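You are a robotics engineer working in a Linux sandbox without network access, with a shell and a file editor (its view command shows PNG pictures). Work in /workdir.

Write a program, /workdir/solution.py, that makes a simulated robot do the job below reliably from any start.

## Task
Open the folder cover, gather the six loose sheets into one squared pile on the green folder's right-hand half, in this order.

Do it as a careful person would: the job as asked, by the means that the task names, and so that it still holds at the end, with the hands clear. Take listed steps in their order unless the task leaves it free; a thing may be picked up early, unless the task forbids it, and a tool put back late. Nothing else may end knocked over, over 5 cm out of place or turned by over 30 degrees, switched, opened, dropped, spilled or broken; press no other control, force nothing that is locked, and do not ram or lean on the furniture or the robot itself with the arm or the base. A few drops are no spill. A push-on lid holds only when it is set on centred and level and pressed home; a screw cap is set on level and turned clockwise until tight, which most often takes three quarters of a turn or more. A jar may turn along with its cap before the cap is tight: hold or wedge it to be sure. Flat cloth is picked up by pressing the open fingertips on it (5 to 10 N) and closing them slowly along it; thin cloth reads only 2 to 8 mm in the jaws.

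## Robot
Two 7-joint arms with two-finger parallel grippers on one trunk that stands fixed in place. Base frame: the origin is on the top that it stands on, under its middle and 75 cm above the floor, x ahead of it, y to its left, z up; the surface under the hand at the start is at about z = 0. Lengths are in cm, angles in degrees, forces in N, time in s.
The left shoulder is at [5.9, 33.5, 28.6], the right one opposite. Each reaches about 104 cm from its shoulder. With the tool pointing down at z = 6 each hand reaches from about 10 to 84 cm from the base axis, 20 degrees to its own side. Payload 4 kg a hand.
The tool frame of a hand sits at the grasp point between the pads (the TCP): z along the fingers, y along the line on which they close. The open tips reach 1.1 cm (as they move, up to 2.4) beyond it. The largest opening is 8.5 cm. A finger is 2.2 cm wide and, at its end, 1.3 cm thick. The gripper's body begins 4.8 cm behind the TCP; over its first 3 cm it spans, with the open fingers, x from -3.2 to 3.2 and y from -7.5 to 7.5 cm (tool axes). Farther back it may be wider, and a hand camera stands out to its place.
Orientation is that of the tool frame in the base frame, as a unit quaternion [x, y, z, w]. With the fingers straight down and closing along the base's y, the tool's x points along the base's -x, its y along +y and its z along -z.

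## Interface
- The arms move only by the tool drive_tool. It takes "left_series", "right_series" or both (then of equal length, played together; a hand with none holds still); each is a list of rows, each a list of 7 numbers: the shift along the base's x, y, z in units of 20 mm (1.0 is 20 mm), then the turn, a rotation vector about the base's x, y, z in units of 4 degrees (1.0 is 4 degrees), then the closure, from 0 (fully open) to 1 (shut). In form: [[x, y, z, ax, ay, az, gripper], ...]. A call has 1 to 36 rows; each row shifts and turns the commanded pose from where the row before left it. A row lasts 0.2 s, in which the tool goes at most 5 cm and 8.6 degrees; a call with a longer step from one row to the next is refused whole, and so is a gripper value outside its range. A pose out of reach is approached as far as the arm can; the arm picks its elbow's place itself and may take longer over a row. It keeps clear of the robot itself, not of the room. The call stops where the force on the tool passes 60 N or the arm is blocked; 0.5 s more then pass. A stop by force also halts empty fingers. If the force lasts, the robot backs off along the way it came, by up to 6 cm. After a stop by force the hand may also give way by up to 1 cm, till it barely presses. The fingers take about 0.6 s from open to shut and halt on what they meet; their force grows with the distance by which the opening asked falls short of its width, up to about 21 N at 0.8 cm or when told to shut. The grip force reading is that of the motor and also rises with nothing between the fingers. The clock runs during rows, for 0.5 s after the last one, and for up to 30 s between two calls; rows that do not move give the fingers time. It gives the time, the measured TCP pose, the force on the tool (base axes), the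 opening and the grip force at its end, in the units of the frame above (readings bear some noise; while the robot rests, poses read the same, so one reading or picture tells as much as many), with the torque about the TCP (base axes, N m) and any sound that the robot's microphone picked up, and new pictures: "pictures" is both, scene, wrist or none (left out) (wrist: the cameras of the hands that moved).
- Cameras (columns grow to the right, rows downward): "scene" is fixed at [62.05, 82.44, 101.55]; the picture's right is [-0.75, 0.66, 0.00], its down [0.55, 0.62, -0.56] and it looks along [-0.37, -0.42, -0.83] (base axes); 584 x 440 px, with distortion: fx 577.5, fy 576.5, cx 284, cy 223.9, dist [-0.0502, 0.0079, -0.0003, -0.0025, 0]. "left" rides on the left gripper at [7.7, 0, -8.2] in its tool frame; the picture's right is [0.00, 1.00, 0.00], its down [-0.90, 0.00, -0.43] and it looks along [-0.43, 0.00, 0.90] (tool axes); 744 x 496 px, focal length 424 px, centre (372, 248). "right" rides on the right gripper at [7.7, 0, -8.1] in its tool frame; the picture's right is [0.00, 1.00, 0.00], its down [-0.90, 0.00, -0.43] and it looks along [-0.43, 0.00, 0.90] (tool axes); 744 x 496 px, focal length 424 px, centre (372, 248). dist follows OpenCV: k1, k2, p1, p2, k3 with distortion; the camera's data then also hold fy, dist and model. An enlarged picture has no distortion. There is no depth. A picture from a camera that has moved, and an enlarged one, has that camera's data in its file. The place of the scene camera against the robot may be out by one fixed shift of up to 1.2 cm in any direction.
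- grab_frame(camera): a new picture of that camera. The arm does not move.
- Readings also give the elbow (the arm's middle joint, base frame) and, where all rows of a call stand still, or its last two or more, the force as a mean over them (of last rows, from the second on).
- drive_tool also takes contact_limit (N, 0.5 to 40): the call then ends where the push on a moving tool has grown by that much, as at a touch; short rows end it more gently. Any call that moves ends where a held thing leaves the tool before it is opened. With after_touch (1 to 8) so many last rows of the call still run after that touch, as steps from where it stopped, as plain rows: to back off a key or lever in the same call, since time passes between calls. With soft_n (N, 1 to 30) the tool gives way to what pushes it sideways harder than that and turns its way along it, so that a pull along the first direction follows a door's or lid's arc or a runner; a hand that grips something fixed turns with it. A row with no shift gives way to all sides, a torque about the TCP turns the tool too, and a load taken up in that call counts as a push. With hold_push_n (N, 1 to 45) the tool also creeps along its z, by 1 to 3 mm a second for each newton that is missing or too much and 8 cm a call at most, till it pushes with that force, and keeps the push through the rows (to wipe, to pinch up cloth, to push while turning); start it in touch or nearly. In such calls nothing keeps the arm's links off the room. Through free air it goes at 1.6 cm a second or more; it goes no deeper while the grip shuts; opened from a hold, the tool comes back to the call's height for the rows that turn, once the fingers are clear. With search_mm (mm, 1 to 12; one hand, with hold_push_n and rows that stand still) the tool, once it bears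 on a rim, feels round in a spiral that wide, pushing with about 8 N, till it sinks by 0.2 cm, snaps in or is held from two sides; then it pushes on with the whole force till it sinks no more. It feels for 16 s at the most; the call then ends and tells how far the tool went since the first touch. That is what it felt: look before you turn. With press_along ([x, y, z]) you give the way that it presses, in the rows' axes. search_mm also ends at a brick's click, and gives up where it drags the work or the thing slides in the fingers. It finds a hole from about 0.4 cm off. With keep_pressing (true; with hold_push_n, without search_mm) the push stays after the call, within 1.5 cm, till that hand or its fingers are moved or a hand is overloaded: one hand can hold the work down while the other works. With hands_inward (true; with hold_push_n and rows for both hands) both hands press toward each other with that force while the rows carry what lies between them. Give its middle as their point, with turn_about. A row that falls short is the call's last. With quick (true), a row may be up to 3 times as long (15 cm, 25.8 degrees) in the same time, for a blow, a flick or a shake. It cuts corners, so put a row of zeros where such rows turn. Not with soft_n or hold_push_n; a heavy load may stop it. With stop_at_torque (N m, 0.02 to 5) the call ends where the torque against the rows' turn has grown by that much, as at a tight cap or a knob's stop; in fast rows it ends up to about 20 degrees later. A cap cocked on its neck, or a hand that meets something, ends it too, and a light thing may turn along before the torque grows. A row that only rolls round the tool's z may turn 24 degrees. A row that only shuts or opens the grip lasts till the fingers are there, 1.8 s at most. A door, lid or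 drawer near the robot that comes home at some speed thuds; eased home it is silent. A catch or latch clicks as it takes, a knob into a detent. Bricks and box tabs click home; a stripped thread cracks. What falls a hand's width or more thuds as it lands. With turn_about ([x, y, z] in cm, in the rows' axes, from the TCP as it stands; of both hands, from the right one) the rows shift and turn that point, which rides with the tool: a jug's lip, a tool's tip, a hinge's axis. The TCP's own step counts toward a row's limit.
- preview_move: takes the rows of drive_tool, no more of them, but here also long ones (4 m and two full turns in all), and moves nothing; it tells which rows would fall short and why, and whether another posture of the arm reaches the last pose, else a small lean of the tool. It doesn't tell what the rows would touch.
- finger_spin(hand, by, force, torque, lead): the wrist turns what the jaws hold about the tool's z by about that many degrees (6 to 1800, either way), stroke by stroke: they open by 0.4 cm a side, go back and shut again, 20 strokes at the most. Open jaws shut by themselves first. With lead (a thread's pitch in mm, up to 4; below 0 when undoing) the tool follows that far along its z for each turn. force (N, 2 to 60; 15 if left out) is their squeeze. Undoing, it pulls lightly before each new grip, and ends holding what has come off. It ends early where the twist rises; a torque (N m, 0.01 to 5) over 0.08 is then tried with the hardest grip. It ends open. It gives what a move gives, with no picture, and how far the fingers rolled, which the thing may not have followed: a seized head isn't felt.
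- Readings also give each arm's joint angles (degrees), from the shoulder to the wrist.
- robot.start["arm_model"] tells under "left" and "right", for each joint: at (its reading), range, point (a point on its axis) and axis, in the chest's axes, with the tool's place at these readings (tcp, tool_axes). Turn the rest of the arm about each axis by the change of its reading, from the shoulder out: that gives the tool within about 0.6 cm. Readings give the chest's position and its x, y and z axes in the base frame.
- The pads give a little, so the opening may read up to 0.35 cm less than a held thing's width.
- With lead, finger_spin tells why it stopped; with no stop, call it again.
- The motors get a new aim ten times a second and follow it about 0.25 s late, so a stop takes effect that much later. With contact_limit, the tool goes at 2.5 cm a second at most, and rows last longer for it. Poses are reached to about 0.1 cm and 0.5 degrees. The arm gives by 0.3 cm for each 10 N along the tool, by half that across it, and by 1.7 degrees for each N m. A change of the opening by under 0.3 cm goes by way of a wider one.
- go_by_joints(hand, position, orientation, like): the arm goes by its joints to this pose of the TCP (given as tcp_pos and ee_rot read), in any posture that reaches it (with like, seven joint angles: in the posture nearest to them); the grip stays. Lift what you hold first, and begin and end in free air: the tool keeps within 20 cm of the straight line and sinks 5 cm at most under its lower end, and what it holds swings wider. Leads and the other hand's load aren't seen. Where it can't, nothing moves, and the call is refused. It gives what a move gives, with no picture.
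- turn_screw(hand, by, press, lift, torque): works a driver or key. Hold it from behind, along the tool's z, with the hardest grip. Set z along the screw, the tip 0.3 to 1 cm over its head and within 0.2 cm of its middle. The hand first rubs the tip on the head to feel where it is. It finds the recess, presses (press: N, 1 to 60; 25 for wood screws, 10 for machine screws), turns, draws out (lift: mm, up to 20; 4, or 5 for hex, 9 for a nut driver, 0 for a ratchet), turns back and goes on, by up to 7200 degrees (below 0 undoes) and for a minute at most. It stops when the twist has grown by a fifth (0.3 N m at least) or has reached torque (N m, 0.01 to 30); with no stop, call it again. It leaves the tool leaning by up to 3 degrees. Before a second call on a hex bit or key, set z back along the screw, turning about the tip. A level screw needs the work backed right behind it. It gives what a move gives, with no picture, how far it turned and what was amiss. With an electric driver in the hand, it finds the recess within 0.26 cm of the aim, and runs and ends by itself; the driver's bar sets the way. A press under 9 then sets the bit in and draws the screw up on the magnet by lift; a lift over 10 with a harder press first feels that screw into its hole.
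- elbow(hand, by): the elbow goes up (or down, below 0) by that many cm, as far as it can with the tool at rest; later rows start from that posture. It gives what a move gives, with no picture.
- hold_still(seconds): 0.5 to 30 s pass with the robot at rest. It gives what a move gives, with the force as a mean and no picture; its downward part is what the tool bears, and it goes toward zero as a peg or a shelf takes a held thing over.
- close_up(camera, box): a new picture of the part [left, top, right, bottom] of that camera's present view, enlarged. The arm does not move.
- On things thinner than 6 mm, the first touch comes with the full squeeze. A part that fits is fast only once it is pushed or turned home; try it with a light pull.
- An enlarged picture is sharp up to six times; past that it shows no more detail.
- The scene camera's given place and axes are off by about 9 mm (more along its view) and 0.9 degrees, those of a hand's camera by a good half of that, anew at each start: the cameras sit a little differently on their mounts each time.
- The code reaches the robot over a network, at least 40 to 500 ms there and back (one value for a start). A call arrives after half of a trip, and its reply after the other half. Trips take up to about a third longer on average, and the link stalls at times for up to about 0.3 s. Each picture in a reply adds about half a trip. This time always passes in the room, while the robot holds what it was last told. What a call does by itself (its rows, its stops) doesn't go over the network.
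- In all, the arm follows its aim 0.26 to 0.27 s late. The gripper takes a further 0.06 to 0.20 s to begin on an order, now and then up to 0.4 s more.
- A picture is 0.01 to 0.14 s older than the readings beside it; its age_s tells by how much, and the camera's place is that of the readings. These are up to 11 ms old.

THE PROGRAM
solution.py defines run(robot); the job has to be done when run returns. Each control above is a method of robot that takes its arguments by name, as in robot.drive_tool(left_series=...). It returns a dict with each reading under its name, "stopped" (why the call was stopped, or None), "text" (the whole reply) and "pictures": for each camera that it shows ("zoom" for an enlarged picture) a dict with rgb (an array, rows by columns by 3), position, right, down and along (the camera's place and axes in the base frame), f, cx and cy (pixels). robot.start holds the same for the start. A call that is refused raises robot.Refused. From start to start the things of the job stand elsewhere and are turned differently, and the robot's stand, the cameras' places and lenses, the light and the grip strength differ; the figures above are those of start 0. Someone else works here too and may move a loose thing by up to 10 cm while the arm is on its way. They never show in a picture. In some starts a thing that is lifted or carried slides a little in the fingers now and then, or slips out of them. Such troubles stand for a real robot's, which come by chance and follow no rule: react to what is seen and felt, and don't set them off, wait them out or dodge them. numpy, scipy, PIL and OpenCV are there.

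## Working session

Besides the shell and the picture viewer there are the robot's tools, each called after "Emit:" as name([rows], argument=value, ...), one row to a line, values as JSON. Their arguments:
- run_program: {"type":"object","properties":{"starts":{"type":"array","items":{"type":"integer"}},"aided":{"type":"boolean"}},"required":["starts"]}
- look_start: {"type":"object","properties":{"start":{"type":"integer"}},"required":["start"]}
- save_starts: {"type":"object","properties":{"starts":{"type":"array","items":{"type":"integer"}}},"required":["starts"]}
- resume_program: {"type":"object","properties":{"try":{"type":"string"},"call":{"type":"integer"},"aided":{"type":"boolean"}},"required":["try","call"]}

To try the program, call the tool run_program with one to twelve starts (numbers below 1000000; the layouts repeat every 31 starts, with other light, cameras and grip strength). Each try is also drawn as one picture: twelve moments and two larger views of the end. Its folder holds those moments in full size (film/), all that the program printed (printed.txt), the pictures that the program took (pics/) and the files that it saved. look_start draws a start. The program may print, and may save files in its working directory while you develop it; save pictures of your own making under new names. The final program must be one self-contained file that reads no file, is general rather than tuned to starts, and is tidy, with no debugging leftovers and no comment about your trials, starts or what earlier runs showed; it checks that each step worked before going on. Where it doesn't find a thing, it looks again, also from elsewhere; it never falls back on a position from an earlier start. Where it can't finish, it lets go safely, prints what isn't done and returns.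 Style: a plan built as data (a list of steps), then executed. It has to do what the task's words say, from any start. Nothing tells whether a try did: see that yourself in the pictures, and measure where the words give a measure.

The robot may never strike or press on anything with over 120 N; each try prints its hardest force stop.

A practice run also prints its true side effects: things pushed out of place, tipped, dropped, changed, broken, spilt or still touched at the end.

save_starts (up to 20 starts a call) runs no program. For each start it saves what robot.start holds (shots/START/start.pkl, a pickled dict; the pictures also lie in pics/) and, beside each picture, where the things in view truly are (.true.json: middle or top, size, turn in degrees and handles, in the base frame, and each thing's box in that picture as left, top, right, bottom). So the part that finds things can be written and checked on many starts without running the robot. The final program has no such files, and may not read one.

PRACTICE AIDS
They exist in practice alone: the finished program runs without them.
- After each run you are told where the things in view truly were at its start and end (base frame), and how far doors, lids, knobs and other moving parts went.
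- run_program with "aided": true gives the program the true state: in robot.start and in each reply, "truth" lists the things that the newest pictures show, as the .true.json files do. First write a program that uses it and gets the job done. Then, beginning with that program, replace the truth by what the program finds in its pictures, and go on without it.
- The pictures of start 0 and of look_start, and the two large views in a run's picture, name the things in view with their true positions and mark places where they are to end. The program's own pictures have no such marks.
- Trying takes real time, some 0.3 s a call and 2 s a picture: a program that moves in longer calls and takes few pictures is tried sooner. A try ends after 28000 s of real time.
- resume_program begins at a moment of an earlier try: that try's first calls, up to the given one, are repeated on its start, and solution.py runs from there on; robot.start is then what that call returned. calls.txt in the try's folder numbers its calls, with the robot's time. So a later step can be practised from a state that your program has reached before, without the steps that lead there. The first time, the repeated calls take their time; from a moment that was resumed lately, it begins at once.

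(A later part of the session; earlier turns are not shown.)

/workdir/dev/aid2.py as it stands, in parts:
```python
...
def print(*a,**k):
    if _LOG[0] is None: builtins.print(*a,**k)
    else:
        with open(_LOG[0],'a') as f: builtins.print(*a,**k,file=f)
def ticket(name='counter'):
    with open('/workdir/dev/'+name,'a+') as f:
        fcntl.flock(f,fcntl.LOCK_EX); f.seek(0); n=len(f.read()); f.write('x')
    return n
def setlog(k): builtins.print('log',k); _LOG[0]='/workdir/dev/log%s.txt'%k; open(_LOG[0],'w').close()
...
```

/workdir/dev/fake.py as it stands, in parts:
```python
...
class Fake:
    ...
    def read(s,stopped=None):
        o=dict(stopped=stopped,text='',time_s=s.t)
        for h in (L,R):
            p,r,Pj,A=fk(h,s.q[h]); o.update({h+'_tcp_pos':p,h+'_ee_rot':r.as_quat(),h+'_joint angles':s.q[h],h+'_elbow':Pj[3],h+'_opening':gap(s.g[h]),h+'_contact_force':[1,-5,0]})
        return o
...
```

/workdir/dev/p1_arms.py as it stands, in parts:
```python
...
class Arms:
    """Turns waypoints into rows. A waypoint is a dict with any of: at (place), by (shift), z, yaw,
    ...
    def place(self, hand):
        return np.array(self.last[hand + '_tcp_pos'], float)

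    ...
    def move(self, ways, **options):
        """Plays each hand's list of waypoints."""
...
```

```bash
cd /workdir && cat dev/p3_job.py
```

```text
# ---------------------------------------------------------------- the job

X, Y = 0, 90            # the two directions in which the sheets are gathered
SLANT = 14.0            # of the folder against the pile, so that one corner of it meets the pile first
INSET = 4.3             # of that corner from the pile's end
MARGIN = 2.0            # left between a landing finger and an edge that was seen
ON_COVER = (3, 15.5)    # where the left hand takes the open folder


class Job:
    def __init__(self, robot):
        self.arms = Arms(robot)
        self.eyes = Eyes(self.arms)
        self.pile_spot = self.folder_spot = self.right_limit = self.fenced = None

    # ---- moves that all steps share

    def withdraw(self):
        """Lifts both hands off the desk and takes the right one out of the way."""
        self.arms.rise()
        if self.arms.last['right_joint angles'][5] < 0:     # an overturned wrist is righted up in the air
            self.arms.swing(R, dict(z=40))
        if length(self.arms.place(R) - [14, 0, 18]) > 1:
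            self.arms.swing(R, dict(at=[14, 0, 18], yaw=180, lean=0, roll=0))

    def look(self):
        self.withdraw()
        self.eyes.look()
        if self.fenced is not None and self.is_pile() and length(self.eyes.pile.centre - self.fenced) < 2:
            self.eyes.correct(self.eyes.pile.centre - self.fenced)      # the fences tell where the pile truly is
        self.fenced = None
        if self.pile_spot is None:
            low, high = self.span(Y)
            self.pile_spot = np.array([32, np.clip((low + high) / 2 - 3, 5, 11)])
            self.folder_spot = Frame(self.pile_spot + [1.4, 34], SLANT)
            self.right_limit = min(low + 6, self.pile_spot[1] - 17)

    def land(self, spots, surface, force=4):
        """Sets the open fingertips of each hand down at its (place, yaw, lean) and lets them bear on the surface."""
        arms, z = self.arms, tip(0) + surface
        poses = {hand: dict(at=[*place, HOVER], yaw=yaw, lean=lean, roll=0, grip=0) for hand, (place, yaw, lean) in spots.items()}
        if L in poses:
            arms.glide(poses[L])
        if R in poses:
            arms.swing(R, poses[R])
        arms.move({hand: [dict(pose, z=6)] for hand, pose in poses.items()})
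        arms.move({hand: [dict(z=z + 0.5)] for hand in poses}, contact_limit=15)
        arms.slide(force, {hand: [dict(rows=6)] for hand in poses})

    def glide_rows(self, hand, goal, step):
        """The number of rows that take the hand to the goal in steps of this length."""
        return int(length(goal - self.arms.place(hand)[:2]) / step) + 3

    # ---- measures of the heap

    def span(self, axis):
        along = self.eyes.paper @ unit(axis)
        return along.min(), along.max()

    def extent(self, axis):
        """The middle of the heap, and its half length along the axis in the lane where the fences stand."""
        points = Frame(np.zeros(2), axis).local(self.eyes.paper)
        across = (points[:, 1].min() + points[:, 1].max()) / 2
        lane = points[abs(points[:, 1] - across) < 7.5, 0]
        return Frame(np.zeros(2), axis).at((lane.min() + lane.max()) / 2, across), np.ptp(lane) / 2

    def paper_spots(self, axis):
        """The places where both fingertips, set across the axis, land well on paper."""
        kernel = np.ones([int(size / CELL) for size in ((5.5, 13) if axis == X else (13, 5.5))], np.uint8)
        spots = places(cv2.erode(self.eyes.over_paper.paper.astype(np.uint8), kernel))
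        if not len(spots):
            raise Trouble('no sheet lies free to be pressed on')
        return spots

    def paper_end(self, axis, side, hand=None):
        spots = self.paper_spots(axis)
        aside = abs((spots - self.extent(axis)[0]) @ unit(axis + 90))
        return spots[np.argmax(side * spots @ unit(axis) - 0.4 * aside - 3 * overreach(spots) * (hand == R))]

    def paper_near(self, point):
        """The nearest place where the right hand can press on paper."""
        spots = self.paper_spots(Y)
        return spots[np.argmin(np.linalg.norm(spots - point, axis=1) + 3 * overreach(spots))]

    def clearance(self):
        """How far the nearest paper lies from the folder's lower half."""
        return (abs(self.eyes.folder.local(self.eyes.paper)) - FOLDER).max(axis=1).min()

    # ---- making room: the sheets are slid over one another with fingertips pressed on them

    def within_reach(self):
        return self.span(Y)[0] >= self.right_limit

    def fetch(self):
        spot = self.paper_end(Y, -1)
        hand = L if length(spot - SHOULDER[L][:2]) < 68 else R
        self.land({hand: (spot, -90, 0)}, surface=0.2)
        self.arms.slide(3, {hand: [dict(at=[np.clip(self.pile_spot[0] + 6, spot[0] - 10, spot[0]), spot[1] + 11], rows=12)]})

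    def is_heaped(self):
        low, high = self.span(Y)
        return high - low < 39 and low > self.pile_spot[1] - 20

    def heap(self):
        ends = {hand: self.paper_end(Y, side, hand) for hand, side in SIDES}
        self.land({hand: (end, -90, 0) for hand, end in ends.items()}, surface=0.2)
        near = ends[R] + [0, np.clip(self.pile_spot[1] - 12 - ends[R][1], 0, 12)]
        far = np.array([near[0], min(near[1] + 27, ends[L][1])])
        self.arms.slide(3, {R: [dict(at=near, rows=22)], L: [dict(at=far)]})

    def fences_have_room(self):
        centre, half = self.extent(X)
        beyond = (half + MARGIN, half + MARGIN + 2 * FINGER + 1.5)
        return centre[0] - half > 14 and half < 19.5 and self.eyes.over_paper.share(UNKNOWN, Frame(centre, X), beyond, (-7, 7)) < 0.01

    def draw_near(self):
        ends = {hand: self.paper_end(X, side, hand) for hand, side in SIDES}
        self.land({hand: (ends[hand], 90 - 90 * side, 0) for hand, side in SIDES}, surface=0.2)
        near = ends[R] + [np.clip(self.pile_spot[0] - 12 - ends[R][0], -4, 8), 0]
        far = ends[L] + [np.clip(near[0] + 29 - ends[L][0], -12, 0), 0]
        self.arms.slide(3, {R: [dict(at=near)], L: [dict(at=far, rows=14)]})

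    # ---- moving the folder

    def steer_folder(self, goal, anchor=None):
        """Slides the shut folder to the goal. On the way the hand stirs it round: a sliding thing is easily turned.
        Meanwhile the right hand holds the sheets down at the anchor."""
        centre, by = self.eyes.folder.centre, wrap(goal.yaw - self.eyes.folder.yaw)
        out = centre - SHOULDER[L][:2]
        offset = out / length(out) * np.clip(26.5 - length(out), 0, 9)      # the hand cannot come closer to its shoulder
        if length(offset) > 3 or abs(by) <= 3:
            by = 0
        by += np.sign(by) * min(6, 2 + abs(by) / 10)
        yaw = -150 - by / 2
        self.land({L: (centre + offset, yaw, 0)}, surface=0.5, force=10)
        if anchor is not None:
            self.land({R: (anchor, -90, 0)}, surface=0.2)
            self.arms.hold(R, 15)
        way = []
        if by:
            via = np.array([31.5, max(47, self.span(Y)[1] + 24.5)])
            count = int(abs(by) / 1.8) + 6
            way.append(dict(at=via, rows=self.glide_rows(L, via, 1.5)))
            way += [dict(at=via + [1.5, 3.5] * unit(45 * i), yaw=yaw + by * i / count) for i in range(count + 1)]
            centre = via
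        way.append(dict(at=goal.centre + Frame(0, by).at(*offset), rows=int(length(goal.centre - centre) / 1.5) + 3))
        self.arms.slide(10, {L: way})

    def take_cover(self):
        self.land({L: (self.eyes.folder.at(*ON_COVER), self.eyes.folder.yaw - 90, 0)}, surface=0.5, force=8)

    @staticmethod
    def cover_at(folder, rows):
        return dict(at=folder.at(*ON_COVER), yaw=folder.yaw - 90, rows=rows)

    def shortfall(self):
        """How much farther to the left the shut folder has to lie for a hand to stand between it and the sheets."""
        folder = self.eyes.folder
        return self.span(Y)[1] + MARGIN + 2 * FINGER + 1 - folder.centre[1] + FOLDER @ abs(folder.axes[:, 1])

    def folder_is_aside(self):
        return self.eyes.open or self.shortfall() <= 0

    def push_folder_aside(self):
        folder = self.eyes.folder
        by = min(self.shortfall() + 1.5, self.eyes.desk_end - 9 - folder.centre[1])
        self.steer_folder(Frame(folder.centre + [0, by], folder.yaw), anchor=self.paper_near(folder.centre + [4, -26]))

    def folder_is_placed(self):
        folder, spot = self.eyes.folder, self.folder_spot
        return length(folder.centre - spot.centre) < (3.5 if self.eyes.open else 2) and abs(wrap(folder.yaw - spot.yaw)) < 4.5

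    def place_folder(self):
        if self.eyes.open:
            self.take_cover()
            self.arms.slide(10, {L: [self.cover_at(self.folder_spot, 16)]})
        else:
            self.steer_folder(self.folder_spot)

    # ---- the cover

    def cover_is_open(self):
        return self.eyes.open

    def open_cover(self):
        """The left hand stands behind the spine. A finger of the right hand catches the cover's edge and raises
        the cover; the left hand takes it over between its fingers and lays it down."""
        arms, folder = self.arms, self.eyes.folder
        along, out, outward = folder.axes[0], -folder.axes[1], folder.yaw - 90
        hinge = folder.at(0, FOLDER[1])
        grip, near, far = 0.5, -11, 5

        def arc(offset, radius, angle):
            return np.array([*(hinge + along * offset + out * radius * unit(angle)[0]), 0.3 + radius * unit(angle)[1]])

        def lifter(point, tilt, **more):
            return toe(point, outward, tilt, grip, 1, **more)

        def receiver(radius, angle, opening):
            return dict(at=arc(far, radius, angle), yaw=outward - 90, grip=opening, roll=np.interp(angle, [70, 90, 150], [20, 0, -22]))

        edge = folder.at(near, -FOLDER[1] - MARGIN)
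        self.land({L: (folder.at(near + 8, FOLDER[1] + MARGIN + FINGER), outward, 0)}, surface=0, force=5)
        arms.swing(R, lifter([*edge, HOVER - 2], 10))
        arms.hold(L, 5)
        arms.move({R: [lifter([*edge, 0.8], 10, rows=4), lifter([*edge, 0.3], 10, rows=2)]})
        arms.slide(2, {R: [dict(rows=5), dict(by=-out * (2 * MARGIN + 0.5), rows=20), dict(rows=2)]})
        arms.move({R: [dict(by=[*(-out * 0.1), 1.0], rows=6), dict(rows=2)]})
        arms.resync(L)
        if arms.force(R)[:2] @ out < 1.5:
            arms.move({L: [dict(by=[*-out, 3])], R: [dict(by=[*(out * 2), 3])]})
            raise Trouble('the finger did not catch the cover')
        touch = arms.place(R) + arms.turn(R).apply([0, gap(grip) / 2, tip(grip)])
        hinge = hinge + out * ((touch[:2] - hinge) @ out - 23.95)
        for angle, radius, tilt in ((3, 23.55, 16), (5, 23.35, 23), (10, 23.0, 31), (18, 22.6, 36)):
            arms.move({R: [lifter(arc(near, radius, angle), tilt, rows=4)]})
        arms.resync(L)
        arms.move({L: [dict(by=[*-out, 3]), dict(at=[*(hinge - out * 6 + along * far), 20]),
                       dict(at=[*(hinge - out * 2 + along * far), 34], yaw=outward - 90, grip=0.3)]})
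        arms.move({R: [lifter(arc(near, 22.2, angle), 32 + angle / 5) for angle in range(25, 71, 5)]})
        arms.move({L: [receiver(31, 70, 0.3), receiver(23.5, 70, 0.3), receiver(23.5, 70, 0.55), dict(rows=2)]})
        arms.move({R: [dict(by=[*(out * 3.5), 3.5]), dict(by=[*(out * 15), 0], roll=15)]})
        arms.move({L: [receiver(23.5, angle, 0.55) for angle in range(75, 156, 5)]
                   + [toe(arc(far, 22.8, angle), outward + 180, 22, 0.55, -1) for angle in (163, 168, 172, 175, 177, 178.5)]})
        arms.move({L: [dict(by=-out * 1.8, rows=6), dict(by=[0, 0, 6], roll=-10), dict(z=12, roll=0), dict(at=hinge)]})

    # ---- squaring: the hands stand on the desk as two fences and push the edges of the sheets

    def squeeze(self, centre, axis, stages, force=12):
        """Takes both fences through stages of (half their distance, grip, rows)."""
        ways, before = {L: [{}], R: [{}]}, self.arms.aim[L][6]
        for half, grip, rows in stages:
            for hand, side in SIDES:
                ways[hand].append(dict(at=centre + side * unit(axis) * (half + FINGER), by=[0, 0, tip(grip) - tip(before)],
                                       grip=grip, rows=rows))
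            before = grip
        self.arms.slide(force, ways)

    def stroke(self, centre, axis, size, slack):
        """The fingers of both fences part along a circle, which turns each sheet to within slack degrees of square."""
        grips = np.linspace(0.7, 0, 9)
        spreads = np.array([gap(grip) / 2 + 0.8 for grip in grips])
        radius = np.hypot((size + spreads[-1] * unit(slack)[1]) / unit(slack)[0] - 0.15, spreads[-1])
        halves = np.sqrt(radius ** 2 - spreads ** 2)
        self.squeeze(centre, axis, [(halves[0] + 0.5, 0, 3)], force=4)
        self.arms.move({hand: [dict(z=tip(grips[0]) + 0.3, rows=2), dict(grip=grips[0], rows=3), dict(rows=2)] for hand in (L, R)})
        self.squeeze(centre, axis, [(halves[0] + 0.5, grips[0], 5), *zip(halves, grips, [1] * 9), (halves[-1], 0, 2)])

    def align(self, axis, play, slacks=(), extent=None):
        """Closes the fences till each is play away from a squared pile's edge. Gives the middle between them."""
        size = SHEET[0 if axis == X else 1]
        centre, half = extent or self.extent(axis)
        self.land({hand: (centre + side * unit(axis) * (half + MARGIN + FINGER), axis + 90 - 90 * side, -2) for hand, side in SIDES},
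                  surface=0, force=6)
        leeway = 3 + half - size
        shift = np.clip((self.pile_spot - centre) @ unit(axis), -leeway, leeway)
        centre, closed = centre + unit(axis) * shift, min(half, size + play)
        self.squeeze(centre, axis, [(closed, 0, int((half + MARGIN - closed + abs(shift)) / 0.7) + 2), (closed, 0, 2)])
        for slack in slacks:
            self.stroke(centre, axis, size, slack)
        self.arms.slide(4, {hand: [dict(by=side * unit(axis), rows=4)] for hand, side in SIDES})
        self.arms.move({L: [dict(z=4), dict(by=unit(axis) * 5, z=HOVER)], R: [dict(z=4), dict(z=HOVER)]})
        return centre

    def is_narrow(self):
        return max(abs(self.span(Y) - self.pile_spot[1])) < 15.8

    def narrow(self):
        self.align(Y, 2.5)

    def is_short(self):
        return self.extent(X)[1] < SHEET[0] + 2.4

    def shorten(self):
        self.align(X, 1.8)

    def is_straight(self):
        return np.ptp(self.span(Y)) < 2 * SHEET[1] + 2.8

    def straighten(self):
        self.align(Y, 2.5, slacks=(12, 5, 1))

    def is_square(self):
        return self.eyes.overhang < 0.38 and abs(self.eyes.pile.yaw) < 3

    def is_pile(self):
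        return self.eyes.overhang < 0.55

    def square(self):
        centre = self.align(X, -0.6)
        centre = self.align(Y, 1.0, slacks=(0,), extent=(centre, SHEET[1] + 1.0))
        self.fenced = self.align(X, -0.4, extent=(centre, SHEET[0]))

    # ---- onto the folder

    def overlap(self):
        """How far the folder's leading corner reaches under the pile; 0 if it lies on top of it."""
        eyes = self.eyes
        corner = Frame(eyes.folder.at(*-FOLDER), eyes.folder.yaw)
        x, y = eyes.pile.local(corner.centre)
        hidden = eyes.over_paper.share(GREEN, corner, (0.4, 2), (0.1, 0.5)) < 0.3
        return SHEET[1] - y if hidden and abs(x) < SHEET[0] + 3 else 0

    def corner_is_under(self):
        return self.overlap() > 1.0

    def can_enter(self):
        return self.is_pile() and self.eyes.folder.centre[1] < self.folder_spot.centre[1] + 5 and 7 < self.eyes.folder.yaw < 22

    def enter(self):
        """The left hand holds the pile's middle and the right one pushes its end, so that this end arches.
        The arch is slid over the corner of the folder and let down on it."""
        pile, folder = self.eyes.pile, self.eyes.folder
        depth = np.clip(11.5 * np.tan(np.radians(folder.yaw - pile.yaw)), 2, 3.2)
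        goal = Frame(Frame(folder.at(*-FOLDER), pile.yaw).at(SHEET[0] - INSET, -SHEET[1]), pile.yaw)
        end = -SHEET[0] - FINGER

        def hands(y, push, rows):
            return {L: [dict(at=goal.at(3, y), rows=rows), {}], R: [dict(at=goal.at(end + push, y))]}

        self.land({L: (pile.at(3, 0), pile.yaw + 180, 0), R: (pile.at(end - 1.3, 0), pile.yaw + 180, -2)}, surface=0.3, force=5)
        self.arms.slide(5, hands(-1.5, -1.3, self.glide_rows(L, goal.at(3, -1.5), 0.7)))
        self.arms.slide(10, hands(-1.5, 1.6, 10))
        self.arms.slide(6, hands(depth, 1.6, 9))
        self.arms.slide(6, hands(depth, -1.0, 8))

    def folder_is_under(self):
        return self.overlap() > 13

    def slip_under(self):
        """The right hand holds the pile's far edge down on the desk while the left one slides the folder under it."""
        pile, folder = self.eyes.pile, self.eyes.folder
        start, end = folder.at(*-FOLDER), pile.at(INSET - SHEET[0], -6.5)
        way = []
        for share, turned in ((0.2, 0), (0.45, 0.3), (0.7, 0.65), (1, 1)):
            corner = Frame(start + (end - start) * share, folder.yaw + (pile.yaw - folder.yaw) * turned)
            way.append(self.cover_at(Frame(corner.at(*FOLDER), corner.yaw), 6))
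        self.take_cover()
        self.land({R: (pile.at(-3, 1.4 - SHEET[1]), pile.yaw - 90, 0)}, surface=0.3, force=8)
        self.arms.hold(R, 10)
        self.arms.slide(10, {L: way + [{}]})

    def misplacement(self):
        return self.eyes.folder.local(self.eyes.pile.centre), wrap(self.eyes.pile.yaw - self.eyes.folder.yaw)

    def is_home(self):
        (x, y), turn = self.misplacement()
        return self.is_pile() and abs(x) < 0.4 and abs(y) < 0.8 and abs(turn) < 1.2

    def slide_home(self):
        """The left hand holds the folder and the right one slides the pile: first towards the spine, then along it,
        so that the pile meets the folder's turned-up corner from its low side."""
        pile, folder, grab = self.eyes.pile, self.eyes.folder, np.array([-2, -2.5])
        x, y = self.misplacement()[0]
        self.take_cover()
        self.arms.hold(L, 12)
        self.land({R: (pile.at(*grab), pile.yaw - 90, 0)}, surface=0.55)
        self.arms.slide(4, {R: [dict(rows=2), dict(at=folder.at(*grab + [x, 0]), yaw=folder.yaw - 90, rows=int(abs(y) / 0.6) + 4),
                                dict(at=folder.at(*grab), rows=int(abs(x) / 0.6) + 3), {}]})

    # ---- going back

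    def is_apart(self):
        return not self.eyes.open or self.clearance() > 4

    def part(self):
        """Takes the sheets back to their place on the desk and the open folder to its own."""
        middle = self.eyes.paper.mean(axis=0)
        self.take_cover()
        self.land({R: (self.paper_near(middle), -90, 0)}, surface=0.55)
        self.arms.slide(5, {R: [dict(by=self.pile_spot - middle)], L: [self.cover_at(self.folder_spot, 24)]})


# ---------------------------------------------------------------- the plan

Step = namedtuple('Step', 'name action done tries needs', defaults=[None])

PLAN = [
    Step('draw the farthest sheets in', Job.fetch, Job.within_reach, 3),
    Step('push the sheets out of the way', Job.heap, Job.is_heaped, 3),
    Step('slide the folder clear of the sheets', Job.push_folder_aside, Job.folder_is_aside, 3),
    Step('clear a place for the folder', Job.narrow, Job.is_narrow, 3, Job.folder_is_aside),
    Step('turn the folder between the hands', Job.place_folder, Job.folder_is_placed, 7, Job.is_narrow),
    Step('open the cover', Job.open_cover, Job.cover_is_open, 3, Job.folder_is_placed),
    Step('draw the sheets away from the things behind them', Job.draw_near, Job.fences_have_room, 3),
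    Step('push the ends of the sheets together', Job.shorten, Job.is_short, 3, Job.fences_have_room),
    Step('turn the sheets straight', Job.straighten, Job.is_straight, 3, Job.is_apart),
    Step('square the pile', Job.square, Job.is_square, 3, Job.is_straight),
    Step('set the open folder beside the pile', Job.place_folder, Job.folder_is_placed, 3),
    Step("bring the pile over the folder's corner", Job.enter, Job.corner_is_under, 3, Job.can_enter),
    Step('slip the folder under the pile', Job.slip_under, Job.folder_is_under, 2, Job.is_pile),
    Step("slide the pile to the middle of the folder's right-hand half", Job.slide_home, Job.is_home, 5, Job.is_pile),
]
RETREAT = [Step('take the sheets off the folder to begin anew', Job.part, Job.is_apart, 3)]


def perform(job, step):
    """Repeats the step's action until a look shows that it has worked."""
    for _ in range(step.tries):
        if step.done(job) or (step.needs and not step.needs(job)):
            break
        print('Step:', step.name)
        try:
            step.action(job)
        except (Trouble, job.arms.robot.Refused) as trouble:
            print('Trouble:', trouble)
        job.look()
    return step.done(job)


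def run(robot):
    job, left = Job(robot), PLAN
    try:
        job.look()
        for steps in (PLAN, RETREAT + PLAN, RETREAT + PLAN):
            left = list(dropwhile(lambda step: perform(job, step), steps))
            if not left:
                print("Done: the cover is open and the squared pile lies on the folder's right-hand half.")
                return
            print('Did not work:', left[0].name)
    except (Trouble, robot.Refused) as trouble:
        print('Trouble:', trouble)
        job.arms.rise()
    print('Not done:', '; '.join(step.name for step in left))
```

```bash
cd /workdir && cat dev/wrap.py dev/aid2.py dev/spy.py dev/sub.py; ls dev; ls runs | tail -12
```

```text
for _f in ('p1_arms','p2_eyes','p3_job','aid2','spy'): exec(compile(open('/workdir/dev/%s.py'%_f).read(),_f,'exec'))
import builtins,fcntl,pickle
_LOG=[None]
def print(*a,**k):
    if _LOG[0] is None: builtins.print(*a,**k)
    else:
        with open(_LOG[0],'a') as f: builtins.print(*a,**k,file=f)
def ticket(name='counter'):
    with open('/workdir/dev/'+name,'a+') as f:
        fcntl.flock(f,fcntl.LOCK_EX); f.seek(0); n=len(f.read()); f.write('x')
    return n
def setlog(k): builtins.print('log',k); _LOG[0]='/workdir/dev/log%s.txt'%k; open(_LOG[0],'w').close()
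np.set_printoptions(precision=2,suppress=True,linewidth=200)
# development wrapper: logs what is seen against the truth, saves the look pictures
import os
KNOWN={}
def sheetpose(t):
    c=np.array(t['corners'])[:,:2]; e=[c[1]-c[0]+c[2]-c[3],c[2]-c[1]+c[3]-c[0]]; e=max(e,key=np.linalg.norm)
    return (*c.mean(0),wrap(heading(e),180),t['top_z'])
class Spy:
    def __init__(s,robot,k): s._r=robot; s.k=k; s.n=0; s.shots=[]; s.calls=0; s.sheets=[]
    def __getattr__(s,n):
        f=getattr(s._r,n)
        if n in('Refused','start'): return f
        def g(**k):
            try: o=f(**k)
            except s._r.Refused as e: print('    REFUSED',n,str(e)[:300]); raise
            s.calls+=1
            if n!='grab_frame':
                with open('/workdir/dev/joints%s.txt'%s.k,'a') as h: h.write(' '.join(map(str,[s.calls,o['time_s'],int(n=='drive_tool'),*o['left_joint angles'],*o['right_joint angles'],*o['left_tcp_pos'],*o['right_tcp_pos'],*o['left_contact_force'],*o['right_contact_force']]))+'\n')
            if o.get('stopped'): print('    STOP call',s.calls,n,o['stopped'][:200])
            if 'short by' in o['text']: print('    SHORT call',s.calls,re.findall(r'[^\n]*short by[^\n]*',o['text'])[0][:200])
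            if n=='grab_frame':
                tr=o.get('truth') or []
                for t in tr: KNOWN[t['name']]=t
                sh=[sheetpose(t) for t in tr if t['name']=='sheet of paper']
                if len(sh)>=len(s.sheets): s.sheets=sh
                p=dict(o['pictures'][k['camera']]); p['rgb']=cv2.imencode('.png',p['rgb'])[1]; s.shots.append((p,tr))
            return o
        return g
_look=Job.look
def look(job):
    r=job.arms.robot; r.shots=[]; r.sheets=[]; e=job.eyes; before=(e.scale,e.offset.copy())
    try: _look(job)
    finally:
        pickle.dump((r.shots,before),open('/workdir/dev/pics/%s_%02d.pkl'%(r.k,r.n),'wb')); r.n+=1
    s='  look %d call %d t%.0f F(%.1f %.1f a%.1f %s) P(%.1f %.1f a%.1f o%.2f) x%.1f..%.1f y%.1f..%.1f'%(r.n-1,r.calls,job.arms.last['time_s'],*e.folder.centre,e.folder.yaw,'open' if e.open else 'shut',*e.pile.centre,e.pile.yaw,e.overhang,*job.span(X),*job.span(Y))
    if e.open: s+=' ov%.1f rel(%.2f %.2f a%.1f)'%(job.overlap(),*job.misplacement()[0],job.misplacement()[1])
    print(s)
    if 'green folder' in KNOWN and r.sheets:
        f=KNOWN['green folder']; F=Frame(np.array(f['centre'][:2]),wrap(f['yaw']+90)); a=np.array(r.sheets); m=a.mean(0)
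        s='      true F(%.1f %.1f a%.1f c%s) P(%.1f %.1f a%.1f) spread(%.2f %.2f a%.1f) z%.1f n%d'%(*F.centre,F.yaw,KNOWN.get('folder cover',{}).get('now'),*m[:3],*np.ptp(a,axis=0)[:3],a[:,3].max(),len(a))
        if e.open: s+=' rel(%.2f %.2f a%.1f)'%(*F.local(m[:2]),wrap(m[2]-F.yaw))
        m=KNOWN.get('right monitor screen'); m=m and (m['centre'],m['now'])
        m2=KNOWN.get('left monitor screen'); m2=m2 and (m2['centre'],m2['now'])
        if (m,m2)!=KNOWN.get('_m'): s+=' MON %s %s'%(m,m2); KNOWN['_m']=(m,m2)
        print(s)
Job.look=look
_run=run
def run(robot):
    k=ticket(); setlog(k); os.makedirs('/workdir/dev/pics',exist_ok=True)
    for f in os.listdir('/workdir/dev/pics'):
        if f.startswith('%s_'%k): os.remove('/workdir/dev/pics/'+f)
    print('start tcp',robot.start['left_tcp_pos']); open('/workdir/dev/joints%s.txt'%k,'w').close()
    try: _run(Spy(robot,k))
    except Exception:
        import traceback; print(traceback.format_exc()); raise
def sub(p,pairs):
    p='/workdir/dev/'+p; s=open(p).read()
    for a,b in pairs:
        assert s.count(a)==1,(s.count(a),a)
        s=s.replace(a,b)
    open(p,'w').write(s)
aid.py
aid2.py
at.py
check.py
chk0.py
chk1.py
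chroma.py
cl.py
counter
ev0.py
ev1.py
ev2.py
ev3.py
ev4.py
exp1.py
fake.py
jc.py
joints0.txt
joints1.txt
joints2.txt
joints3.txt
joints4.txt
joints5.txt
joints6.txt
joints7.txt
joints8.txt
joints9.txt
jp.sh
kin.py
lg.sh
log0.txt
log1.txt
log10.txt
log11.txt
log2.txt
log3.txt
log4.txt
log5.txt
log6.txt
log7.txt
log8.txt
log9.txt
logx.txt
looks
lv.py
mont.py
motion.py
old
p1_arms.py
p2_eyes.py
p3_job.py
pics
spy.py
sub.py
t1.py
t2.py
tab.py
truth_eyes.py
v.png
v2.png
work.py
wrap.py
029_start2
029_start25
029_start28
029_start6
030_start25
031_start25
032_start25
033_start25
034_start11
034_start21
034_start28
034_start3
```

```bash
cd /workdir && cat solution.py; cat dev/jp.sh; cat dev/lv.py; cat dev/jc.py; cat dev/chk1.py
```

```text
for _f in ('p1_arms','aid2'): exec(compile(open('/workdir/dev/%s.py'%_f).read(),_f,'exec'))
_p=posture
def posture(hand,place,turn):
    q=_p(hand,place,turn)
    if hand==R: q[:3]=[q[0]-180,-q[1],max(q[2],20)-180]
    return q
def run(robot):
    a=Arms(robot); k=ticket(); setlog(k)
    if k==0:
        m=robot.start['arm_model']['right']; print(str(m)[:900])
    def go(t,f,*A,**k):
        try: f(*A,**k)
        except Exception as e: print('   EXC',t,e)
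        print(t,'t%.1f'%a.last['time_s'],np.round(a.last['right_joint angles']),a.last['right_elbow'],a.place(R))
    go('start',lambda:0)
    go('flip',a.swing,R,dict(at=[34,0,38],yaw=-135,lean=0,roll=0))
    go('park',a.swing,R,dict(at=[14,0,18],yaw=180,lean=0,roll=0))
    if k==0:
        a.swing(R,dict(at=[13,21,5])); go('ent',a.move,{R:[dict(z=2)]})
        a.swing(L,dict(at=[52,30,45],yaw=0,lean=55,roll=0)); robot.grab_frame(camera=L)
awk -v a=$2 -v b=$3 '$1>=a && $1<=b {printf "%d %.1f %d Lp %.1f %.1f %.1f Rp %.1f %.1f %.1f FL %.1f %.1f %.1f FR %.1f %.1f %.1f q1R %.0f\n",$1,$2,$3,$18,$19,$20,$21,$22,$23,$24,$25,$26,$27,$28,$29,$11}' /workdir/dev/joints$1.txt
# python dev/lv.py k_nn ... : label charts of saved looks
import sys,pickle
for f_ in ('p1_arms','p2_eyes'): exec(open('/workdir/dev/%s.py'%f_).read())
def load(name):
    shots,(sc,off)=pickle.load(open('/workdir/dev/%s.pkl'%(name if '/' in name else 'pics/'+name),'rb')); out=[]
    for p,tr in shots:
        p=dict(p); p['rgb']=cv2.imdecode(p['rgb'],1); out.append((View(p,sc,off),tr))
    return out
if __name__=='__main__':
    rows=[]
    for n in sys.argv[1:]:
        for v,tr in load(n):
            pal=np.array([[0,0,0],[150,120,80],[255,255,255],[0,200,0]],np.uint8)
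            rgb=np.clip(v.picture['rgb']*1.0,0,255).astype(np.uint8)
            rows.append(cv2.resize(np.hstack([rgb,pal[v.labels]]),None,fx=.45,fy=.45,interpolation=cv2.INTER_AREA))
            d=places(v.desk); print(n,'y %.0f'%v.y,'desk y max %.1f'%d[:,1].max(),'99.5%% %.1f'%np.percentile(d[:,1],99.5))
    if len(rows)%2: rows.append(rows[0]*0)
    cv2.imwrite('/workdir/dev/v.png',np.vstack([np.hstack(rows[i:i+2]) for i in range(0,len(rows),2)])[...,::-1])
# clearance of logged joints: python dev/jc.py k start [limit]
import sys
exec(open('/workdir/dev/fake.py').read()); exec(open('/workdir/dev/p1_arms.py').read())
def offset(s): return (0,0) if s in (0,25) else (5,-20) if s in (15,26) else (-5,-20) if s==28 else (0,-20) if s in (6,9,10,13,16,19,27) else (5,5)
off=np.array(offset(int(sys.argv[2])%31)); lim=float(sys.argv[3]) if len(sys.argv)>3 else 2
J=np.loadtxt('/workdir/dev/joints%s.txt'%sys.argv[1])
for r in J:
    out=[]; SP={}
    for h,q,p0 in ((L,r[3:10],r[17:20]),(R,r[10:17],r[20:23])):
        p,rad,n=SP[h]=spheres(h,q)
        for name,(c,yaw,half,z0,z1) in BOX.items():
            d=boxd(p,np.array(c)+off,yaw,half,z0,z1)-rad
            if d.min()<lim: out.append('%s %s %s %.1f q%s at%s'%(h[0],n[d.argmin()],name,d.min(),q.round().astype(int).tolist(),p0.round().astype(int).tolist()))
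    if out: print(int(r[0]),'t%.0f'%r[1],'rows' if r[2] else 'swing',' | '.join(out))
import sys,pickle,os
exec(open('/workdir/dev/fake.py').read())
for f_ in ('p1_arms','p2_eyes','p3_job'): exec(open('/workdir/dev/%s.py'%f_).read())
sys.path.insert(0,'/workdir/dev'); from tab import truth
def offset(s): return (0,0) if s in (0,25) else (5,-20) if s in (15,26) else (-5,-20) if s==28 else (0,-20) if s in (6,9,10,13,16,19,27) else (5,5)
B=[(42.8,31.5,9.5),(46.6,16.7,12),(47.9,-4.7,-7),(48.2,5.4,2.5),(38,23.5,1.9),(37.9,2.8,2.5)]
grid=np.indices(CELLS).transpose(1,2,0)*CELL+ORIGIN
class FV:
    def share(s,*a): return 0
class FE(Eyes):
    def correct(s,e): pass
    def look(s):
        a=s.arms
        for i,y in enumerate(sorted([np.clip(s.sh[:,1].mean(),3,66),np.clip(s.folder.centre[1],3,66)],key=lambda y:abs(y-a.place(L)[1]))):
            st=dict(at=[42.7,y,45],yaw=-180,lean=15,roll=0,grip=0)
            if not i: a.swing(L,st)
            a.glide(st)
        m=np.zeros(CELLS,bool)
        for x,y,t in s.sh: m|=(abs(Frame(np.array([x,y]),t).local(grid))<SHEET).all(-1)
        s.over_paper=FV(); s.over_paper.paper=m; s.paper=places(m); s.pile=Frame(s.sh[:,:2].mean(0),s.sh[:,2].mean()); s.overhang=0; s.desk_end=83
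for s in map(int,sys.argv[1:]):
    off=offset(s); f=Fake(off,pickle.load(open('/workdir/shots/%d/start.pkl'%s,'rb'))); j=Job(f); e=j.eyes=FE(j.arms); print('start',s,off)
    g=[t for t in truth(s) if t['name']=='green folder'][0]; e.folder=Frame(np.array(g['centre'][:2]),g['yaw']+90); e.open=False
    e.sh=np.array(B)+[*off,0]; j.look()
    def do(name,after=None):
        f.tag=name; t=f.t
        try: getattr(j,name)()
        except Trouble as x: print('   trouble',name,x)
        if after: after()
        f.tag=name+'.look'; j.look(); print('   %s %.0f'%(name,f.t-t),end=';')
    def a(): e.sh[:,:2]+=np.array([[-.7,1.6],[-3,4.7],[-7.3,11],[-6,8],[-2.5,6],[-6,9]])
    do('fetch',a)
    def a(): e.sh[:,1]=np.clip(e.sh[:,1],j.pile_spot[1]-5,j.pile_spot[1]+8)
    do('heap',a)
    if not j.folder_is_aside():
        def a(): e.folder=Frame(e.folder.centre+[0,j.shortfall()+1.5],e.folder.yaw)
        do('push_folder_aside',a)
    def a(): e.sh[:,1]=j.pile_spot[1]
    do('narrow',a)
    def a(): e.folder=j.folder_spot
    do('place_folder',a)
    def a(): e.open=True
    f.read0=f.read
    do('open_cover',a)
    def a(): e.sh[:,0]=j.pile_spot[0]+(e.sh[:,0]-e.sh[:,0].mean())*.3
    do('draw_near',a)
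    def a(): e.sh[:,0]=j.pile_spot[0]
    do('shorten',a)
    def a(): e.sh[:,2]=0
    do('straighten',a); do('square'); do('place_folder')
    def a(): e.sh[:,:2]=Frame(e.folder.at(*-FOLDER),0).at(SHEET[0]-INSET,-SHEET[1]+2.8)
    do('enter',a)
    def a(): e.folder=Frame(Frame(e.pile.at(INSET-SHEET[0],-6.5),0).at(*FOLDER),0)
    do('slip_under',a)
    def a(): e.sh[:,:2]=e.folder.centre
    do('slide_home',a); print('   folder',e.folder); do('part')
    print(); f.report(2.5)
```

View /workdir/start0/pics/000_scene.png

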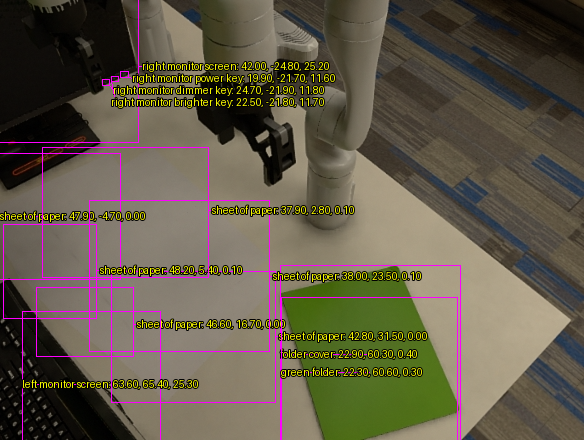

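```bash
cd /workdir && rm -f dev/counter && cat > solution.py <<'EOF'
for _f in ('p1_arms','aid2'): exec(compile(open('/workdir/dev/%s.py'%_f).read(),_f,'exec'))
_p=posture
LIM=[20]
def posture(hand,place,turn):
    q=_p(hand,place,turn)
    if hand==R: q[:3]=[q[0]-180,-q[1],max(q[2],LIM[0])-180]
    return q
def run(robot):
    a=Arms(robot); k=ticket(); setlog(k)
    def go(t,f,*A,**k):
        try: f(*A,**k)
        except Exception as e: print('   EXC',t,e)
        print(t,'t%.1f'%a.last['time_s'],np.round(a.last['right_joint angles']),a.last['right_elbow'],a.place(R))
    go('start',lambda:0)
    go('flip',a.swing,R,dict(at=[34,0,38],yaw=-135,lean=0,roll=0))
    go('park',a.swing,R,dict(at=[14,0,18],yaw=180,lean=0,roll=0))
    for d in ([-1,0,0],):
        print(robot.preview_move(right_series=[[*d,0,0,0,0]]*14)['text'][:1200])
    for lim in (20,9):
        LIM[0]=lim
        for at in ([11,7,9],[14,20,9]):
            go('sw%d'%lim,a.swing,R,dict(at=at))
            go('  down',a.move,{R:[dict(z=2.5,rows=10)]})
            go('  along',a.move,{R:[dict(by=[3,0,0],rows=20)]})
            go('  up',a.move,{R:[dict(z=9)]})
EOF
```

```text
(no output)
```

Emit:
run_program(starts=[25], aided=true)

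```text
start 25: the program ran to its end; ended at 57 s after 20 calls; force stops 0; side effects: none; picture: runs/035_start25/film.png
truly, at the start (base frame, cm): folder cover middle [22.5, 59.9, 0.4], turned to -0.3 degrees (shut 0.0, open 180.0); sheet of paper middle [42.8, 31.5, 0.0]; sheet of paper middle [46.6, 16.7, 0.0]; sheet of paper middle [47.9, -4.7, 0.0]; sheet of paper middle [48.2, 5.4, 0.1]; sheet of paper middle [38.0, 23.5, 0.1]; sheet of paper middle [37.9, 2.8, 0.1]; green folder middle [22.5, 59.3, 0.3], turned -91.0 degrees; right monitor screen middle [42.0, -24.8, 25.2], turned to 1.6 degrees (shut 0.0, open 12.0); right monitor tilt joint middle [41.8, -27.7, 26.2], turned to 0.0 degrees (shut -5.0, open 22.0); right monitor height slide middle [43.0, -29.6, 26.2], slid to 4.67 (shut 0.0, open 10.0)
truly, at the end (base frame, cm): folder cover middle [22.5, 59.9, 0.4], turned to -0.3 degrees (shut 0.0, open 180.0); sheet of paper middle [42.8, 31.5, 0.0]; sheet of paper middle [46.6, 16.7, 0.0]; sheet of paper middle [47.9, -4.7, 0.0]; sheet of paper middle [48.2, 5.4, 0.1]; sheet of paper middle [38.0, 23.5, 0.1]; sheet of paper middle [37.9, 2.8, 0.1]; green folder middle [22.5, 59.3, 0.3], turned -91.0 degrees
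truly, parts that move: folder cover turns from 0 (shut) to 180 (open) degrees: -0.3 at the start, -0.3 to -0.3 on the way, -0.3 at the end; right monitor screen turns from 0 (shut) to 12 (open) degrees: 1.6 at the start, 1.6 to 1.6 on the way, 1.6 at the end; right monitor tilt joint turns from -5 (shut) to 22 (open) degrees: 0 at the start, 0 to 0 on the way, 0 at the end; right monitor height slide slides from 0 (shut) to 100 (open) mm: 46.7 at the start, 46.7 to 46.7 on the way, 46.7 at the end
log 0
```

```bash
cd /workdir && cat dev/log0.txt
```

```text
start t1.2 [ 46.  21.  -0.  54.   0. 104. 134.] [17.11, -22.35, 67.84] [37.59  0.23 44.75]
flip t8.5 [ -97.  -24. -122.   73.  -20.   94.   17.] [7.06, -15.61, 67.01] [33.99  0.04 38.03]
park t13.5 [ -87.  -15. -155.  116.   -8.   50.  -63.] [3.52, -21.73, 69.28] [14.    0.07 18.03]
right hand would fall short: row 6, 7, 8, 9, 10, 11, 12, 13, 14 (row 6: the arm would meet the robot's body; short by 1.3 cm and 0.0 degrees; no clear posture reaches the last pose from here; it does with the tool turned by [30.0, 0.0, 0.0] degrees about the base axes)
sw20 t15.5 [ -82.  -33. -153.  112.  -22.   41.  -58.] [0.94, -10.82, 63.91] [11.05  7.03  9.02]
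  down t18.3 [ -84.  -41. -156.  114.  -31.   32.  -50.] [1.13, -5.68, 60.17] [11.04  6.95  2.38]
  along t23.1 [ -88.  -41. -155.  113.  -31.   32.  -46.] [2.82, -5.19, 60.43] [14.03  7.    2.52]
  up t24.2 [ -83.  -34. -149.  111.  -25.   42.  -51.] [1.56, -9.58, 63.21] [13.86  7.09  8.95]
sw20 t26.4 [ -88.  -45. -156.   84.  -20.   55.  -63.] [3.18, -3.28, 57.94] [13.88 20.1   8.91]
  down t29.2 [ -85.  -52. -152.   86.  -29.   49.  -56.] [1.43, -0.03, 54.36] [14.07 20.    2.52]
  along t34.0 [ -88.  -52. -152.   85.  -29.   50.  -53.] [3.2, 0.69, 53.88] [16.96 20.01  2.75]
  up t35.2 [ -87.  -47. -149.   83.  -27.   58.  -55.] [2.48, -2.23, 56.98] [17.12 19.94  9.29]
sw9 t37.4 [ -81.  -33. -152.  112.  -23.   41.  -57.] [0.61, -10.53, 64.11] [10.95  7.11  8.98]
  down t40.4 [ -83.  -41. -155.  114.  -32.   32.  -49.] [1.35, -5.62, 60.35] [10.97  6.98  2.46]
  along t45.1 [ -87.  -41. -154.  113.  -32.   33.  -45.] [3.11, -5.16, 59.78] [13.96  6.98  2.54]
  up t46.3 [ -83.  -34. -149.  111.  -26.   42.  -50.] [1.45, -9.54, 63.55] [14.    7.02  9.05]
sw9 t48.4 [ -88.  -45. -157.   84.  -20.   55.  -63.] [2.94, -3.08, 58.13] [14.04 19.92  8.98]
  down t51.2 [ -85.  -52. -152.   86.  -29.   49.  -56.] [1.8, 0.09, 54.23] [13.98 19.92  2.41]
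  along t56.0 [ -88.  -52. -152.   85.  -30.   50.  -53.] [3.77, 0.59, 53.72] [17.   19.96  2.43]
  up t57.2 [ -87.  -47. -149.   83.  -27.   57.  -55.] [2.63, -2.16, 57.06] [16.98 20.04  9.09]
```

```bash
cd /workdir && rm -f dev/counter && cat > solution.py <<'EOF'
for _f in ('p1_arms','aid2'): exec(compile(open('/workdir/dev/%s.py'%_f).read(),_f,'exec'))
def run(robot):
    a=Arms(robot); k=ticket(); setlog(k)
    for z in (25,40,54,60):
        a.move({R:[dict(at=[24,0,z],yaw=180)]})
        print(z,a.place(R),a.last['right_joint angles'],a.last['right_elbow'])
        print(robot.preview_move(right_series=[[-.5,0,0,0,0,0,0]]*36)['text'][:600])
EOF
```

```text
(no output)
```

Emit:
run_program(starts=[25], aided=true)

```text
start 25: the program crashed; ended at 12 s after 8 calls; force stops 0; side effects: none; picture: runs/036_start25/film.png
truly, at the start (base frame, cm): folder cover middle [22.5, 59.9, 0.4], turned to -0.3 degrees (shut 0.0, open 180.0); sheet of paper middle [42.8, 31.5, 0.0]; sheet of paper middle [46.6, 16.7, 0.0]; sheet of paper middle [47.9, -4.7, 0.0]; sheet of paper middle [48.2, 5.4, 0.1]; sheet of paper middle [38.0, 23.5, 0.1]; sheet of paper middle [37.9, 2.8, 0.1]; green folder middle [22.5, 59.3, 0.3], turned -91.0 degrees; right monitor screen middle [42.0, -24.8, 25.2], turned to 1.6 degrees (shut 0.0, open 12.0); right monitor tilt joint middle [41.8, -27.7, 26.2], turned to 0.0 degrees (shut -5.0, open 22.0); right monitor height slide middle [43.0, -29.6, 26.2], slid to 4.67 (shut 0.0, open 10.0)
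truly, at the end (base frame, cm): folder cover middle [22.5, 59.9, 0.4], turned to -0.3 degrees (shut 0.0, open 180.0); sheet of paper middle [42.8, 31.5, 0.0]; sheet of paper middle [46.6, 16.7, 0.0]; sheet of paper middle [47.9, -4.7, 0.0]; sheet of paper middle [48.2, 5.4, 0.1]; sheet of paper middle [38.0, 23.5, 0.1]; sheet of paper middle [37.9, 2.8, 0.1]; green folder middle [22.5, 59.3, 0.3], turned -91.0 degrees; right monitor screen middle [42.0, -24.8, 25.2], turned to 1.6 degrees (shut 0.0, open 12.0); right monitor tilt joint middle [41.8, -27.7, 26.2], turned to 0.0 degrees (shut -5.0, open 22.0); right monitor height slide middle [43.0, -29.6, 26.2], slid to 4.67 (shut 0.0, open 10.0)
truly, parts that move: folder cover turns from 0 (shut) to 180 (open) degrees: -0.3 at the start, -0.3 to -0.3 on the way, -0.3 at the end; right monitor screen turns from 0 (shut) to 12 (open) degrees: 1.6 at the start, 1.6 to 1.6 on the way, 1.6 at the end; right monitor tilt joint turns from -5 (shut) to 22 (open) degrees: 0 at the start, 0 to 0 on the way, 0 at the end; right monitor height slide slides from 0 (shut) to 100 (open) mm: 46.7 at the start, 46.7 to 46.7 on the way, 46.7 at the end; right mouse right button slides from 0 (shut) to 1 (open) mm: -0 at the start, -0 to -0 on the way, -0 at the end
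log 0
Traceback (most recent call last):
  File "solution.py", line 5, in run
    a.move({R:[dict(at=[24,0,z],yaw=180)]})
    ~~~~~~^^^^^^^^^^^^^^^^^^^^^^^^^^^^^^^^^
  File "p1_arms", line 196, in move
<run_path>.Trouble: a place is out of reach
```

```bash
cd /workdir && cat dev/log0.txt
```

```text
25 [24.04 -0.06 25.03] [77.1, 12.9, 19.7, 103.5, -4.8, 64.6, -56.0] [9.06, -23.91, 69.61]
right hand would fall short: row 23, 24, 25, 26, 27, 28, 29, 30, 31, 32, 33, 34, 35, 36 (row 23: the arm would meet the robot's body; short by 0.4 cm and 0.0 degrees; no clear posture reaches the last pose from here; it does with the tool turned by [30.0, 0.0, 0.0] degrees about the base axes)
40 [23.99  0.09 40.04] [76.4, 8.2, 18.4, 80.8, -2.6, 91.2, -58.3] [7.82, -27.13, 70.38]
right hand would fall short: row 27, 28, 29, 30, 31, 32, 33, 34, 35, 36 (row 27: the arm would meet the robot's body; short by 0.6 cm and 0.0 degrees; no clear posture reaches the last pose from here)
54 [24.04 -0.01 53.07] [75.5, 13.1, 22.4, 50.2, -5.7, 117.4, -56.3] [8.94, -23.92, 69.51]
right hand would fall short: row 25, 26, 27, 28, 29, 30, 31, 32, 33, 34, 35, 36 (row 25: the arm would meet the robot's body; short by 1.0 cm and 0.0 degrees; no clear posture reaches the last pose from here)
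```

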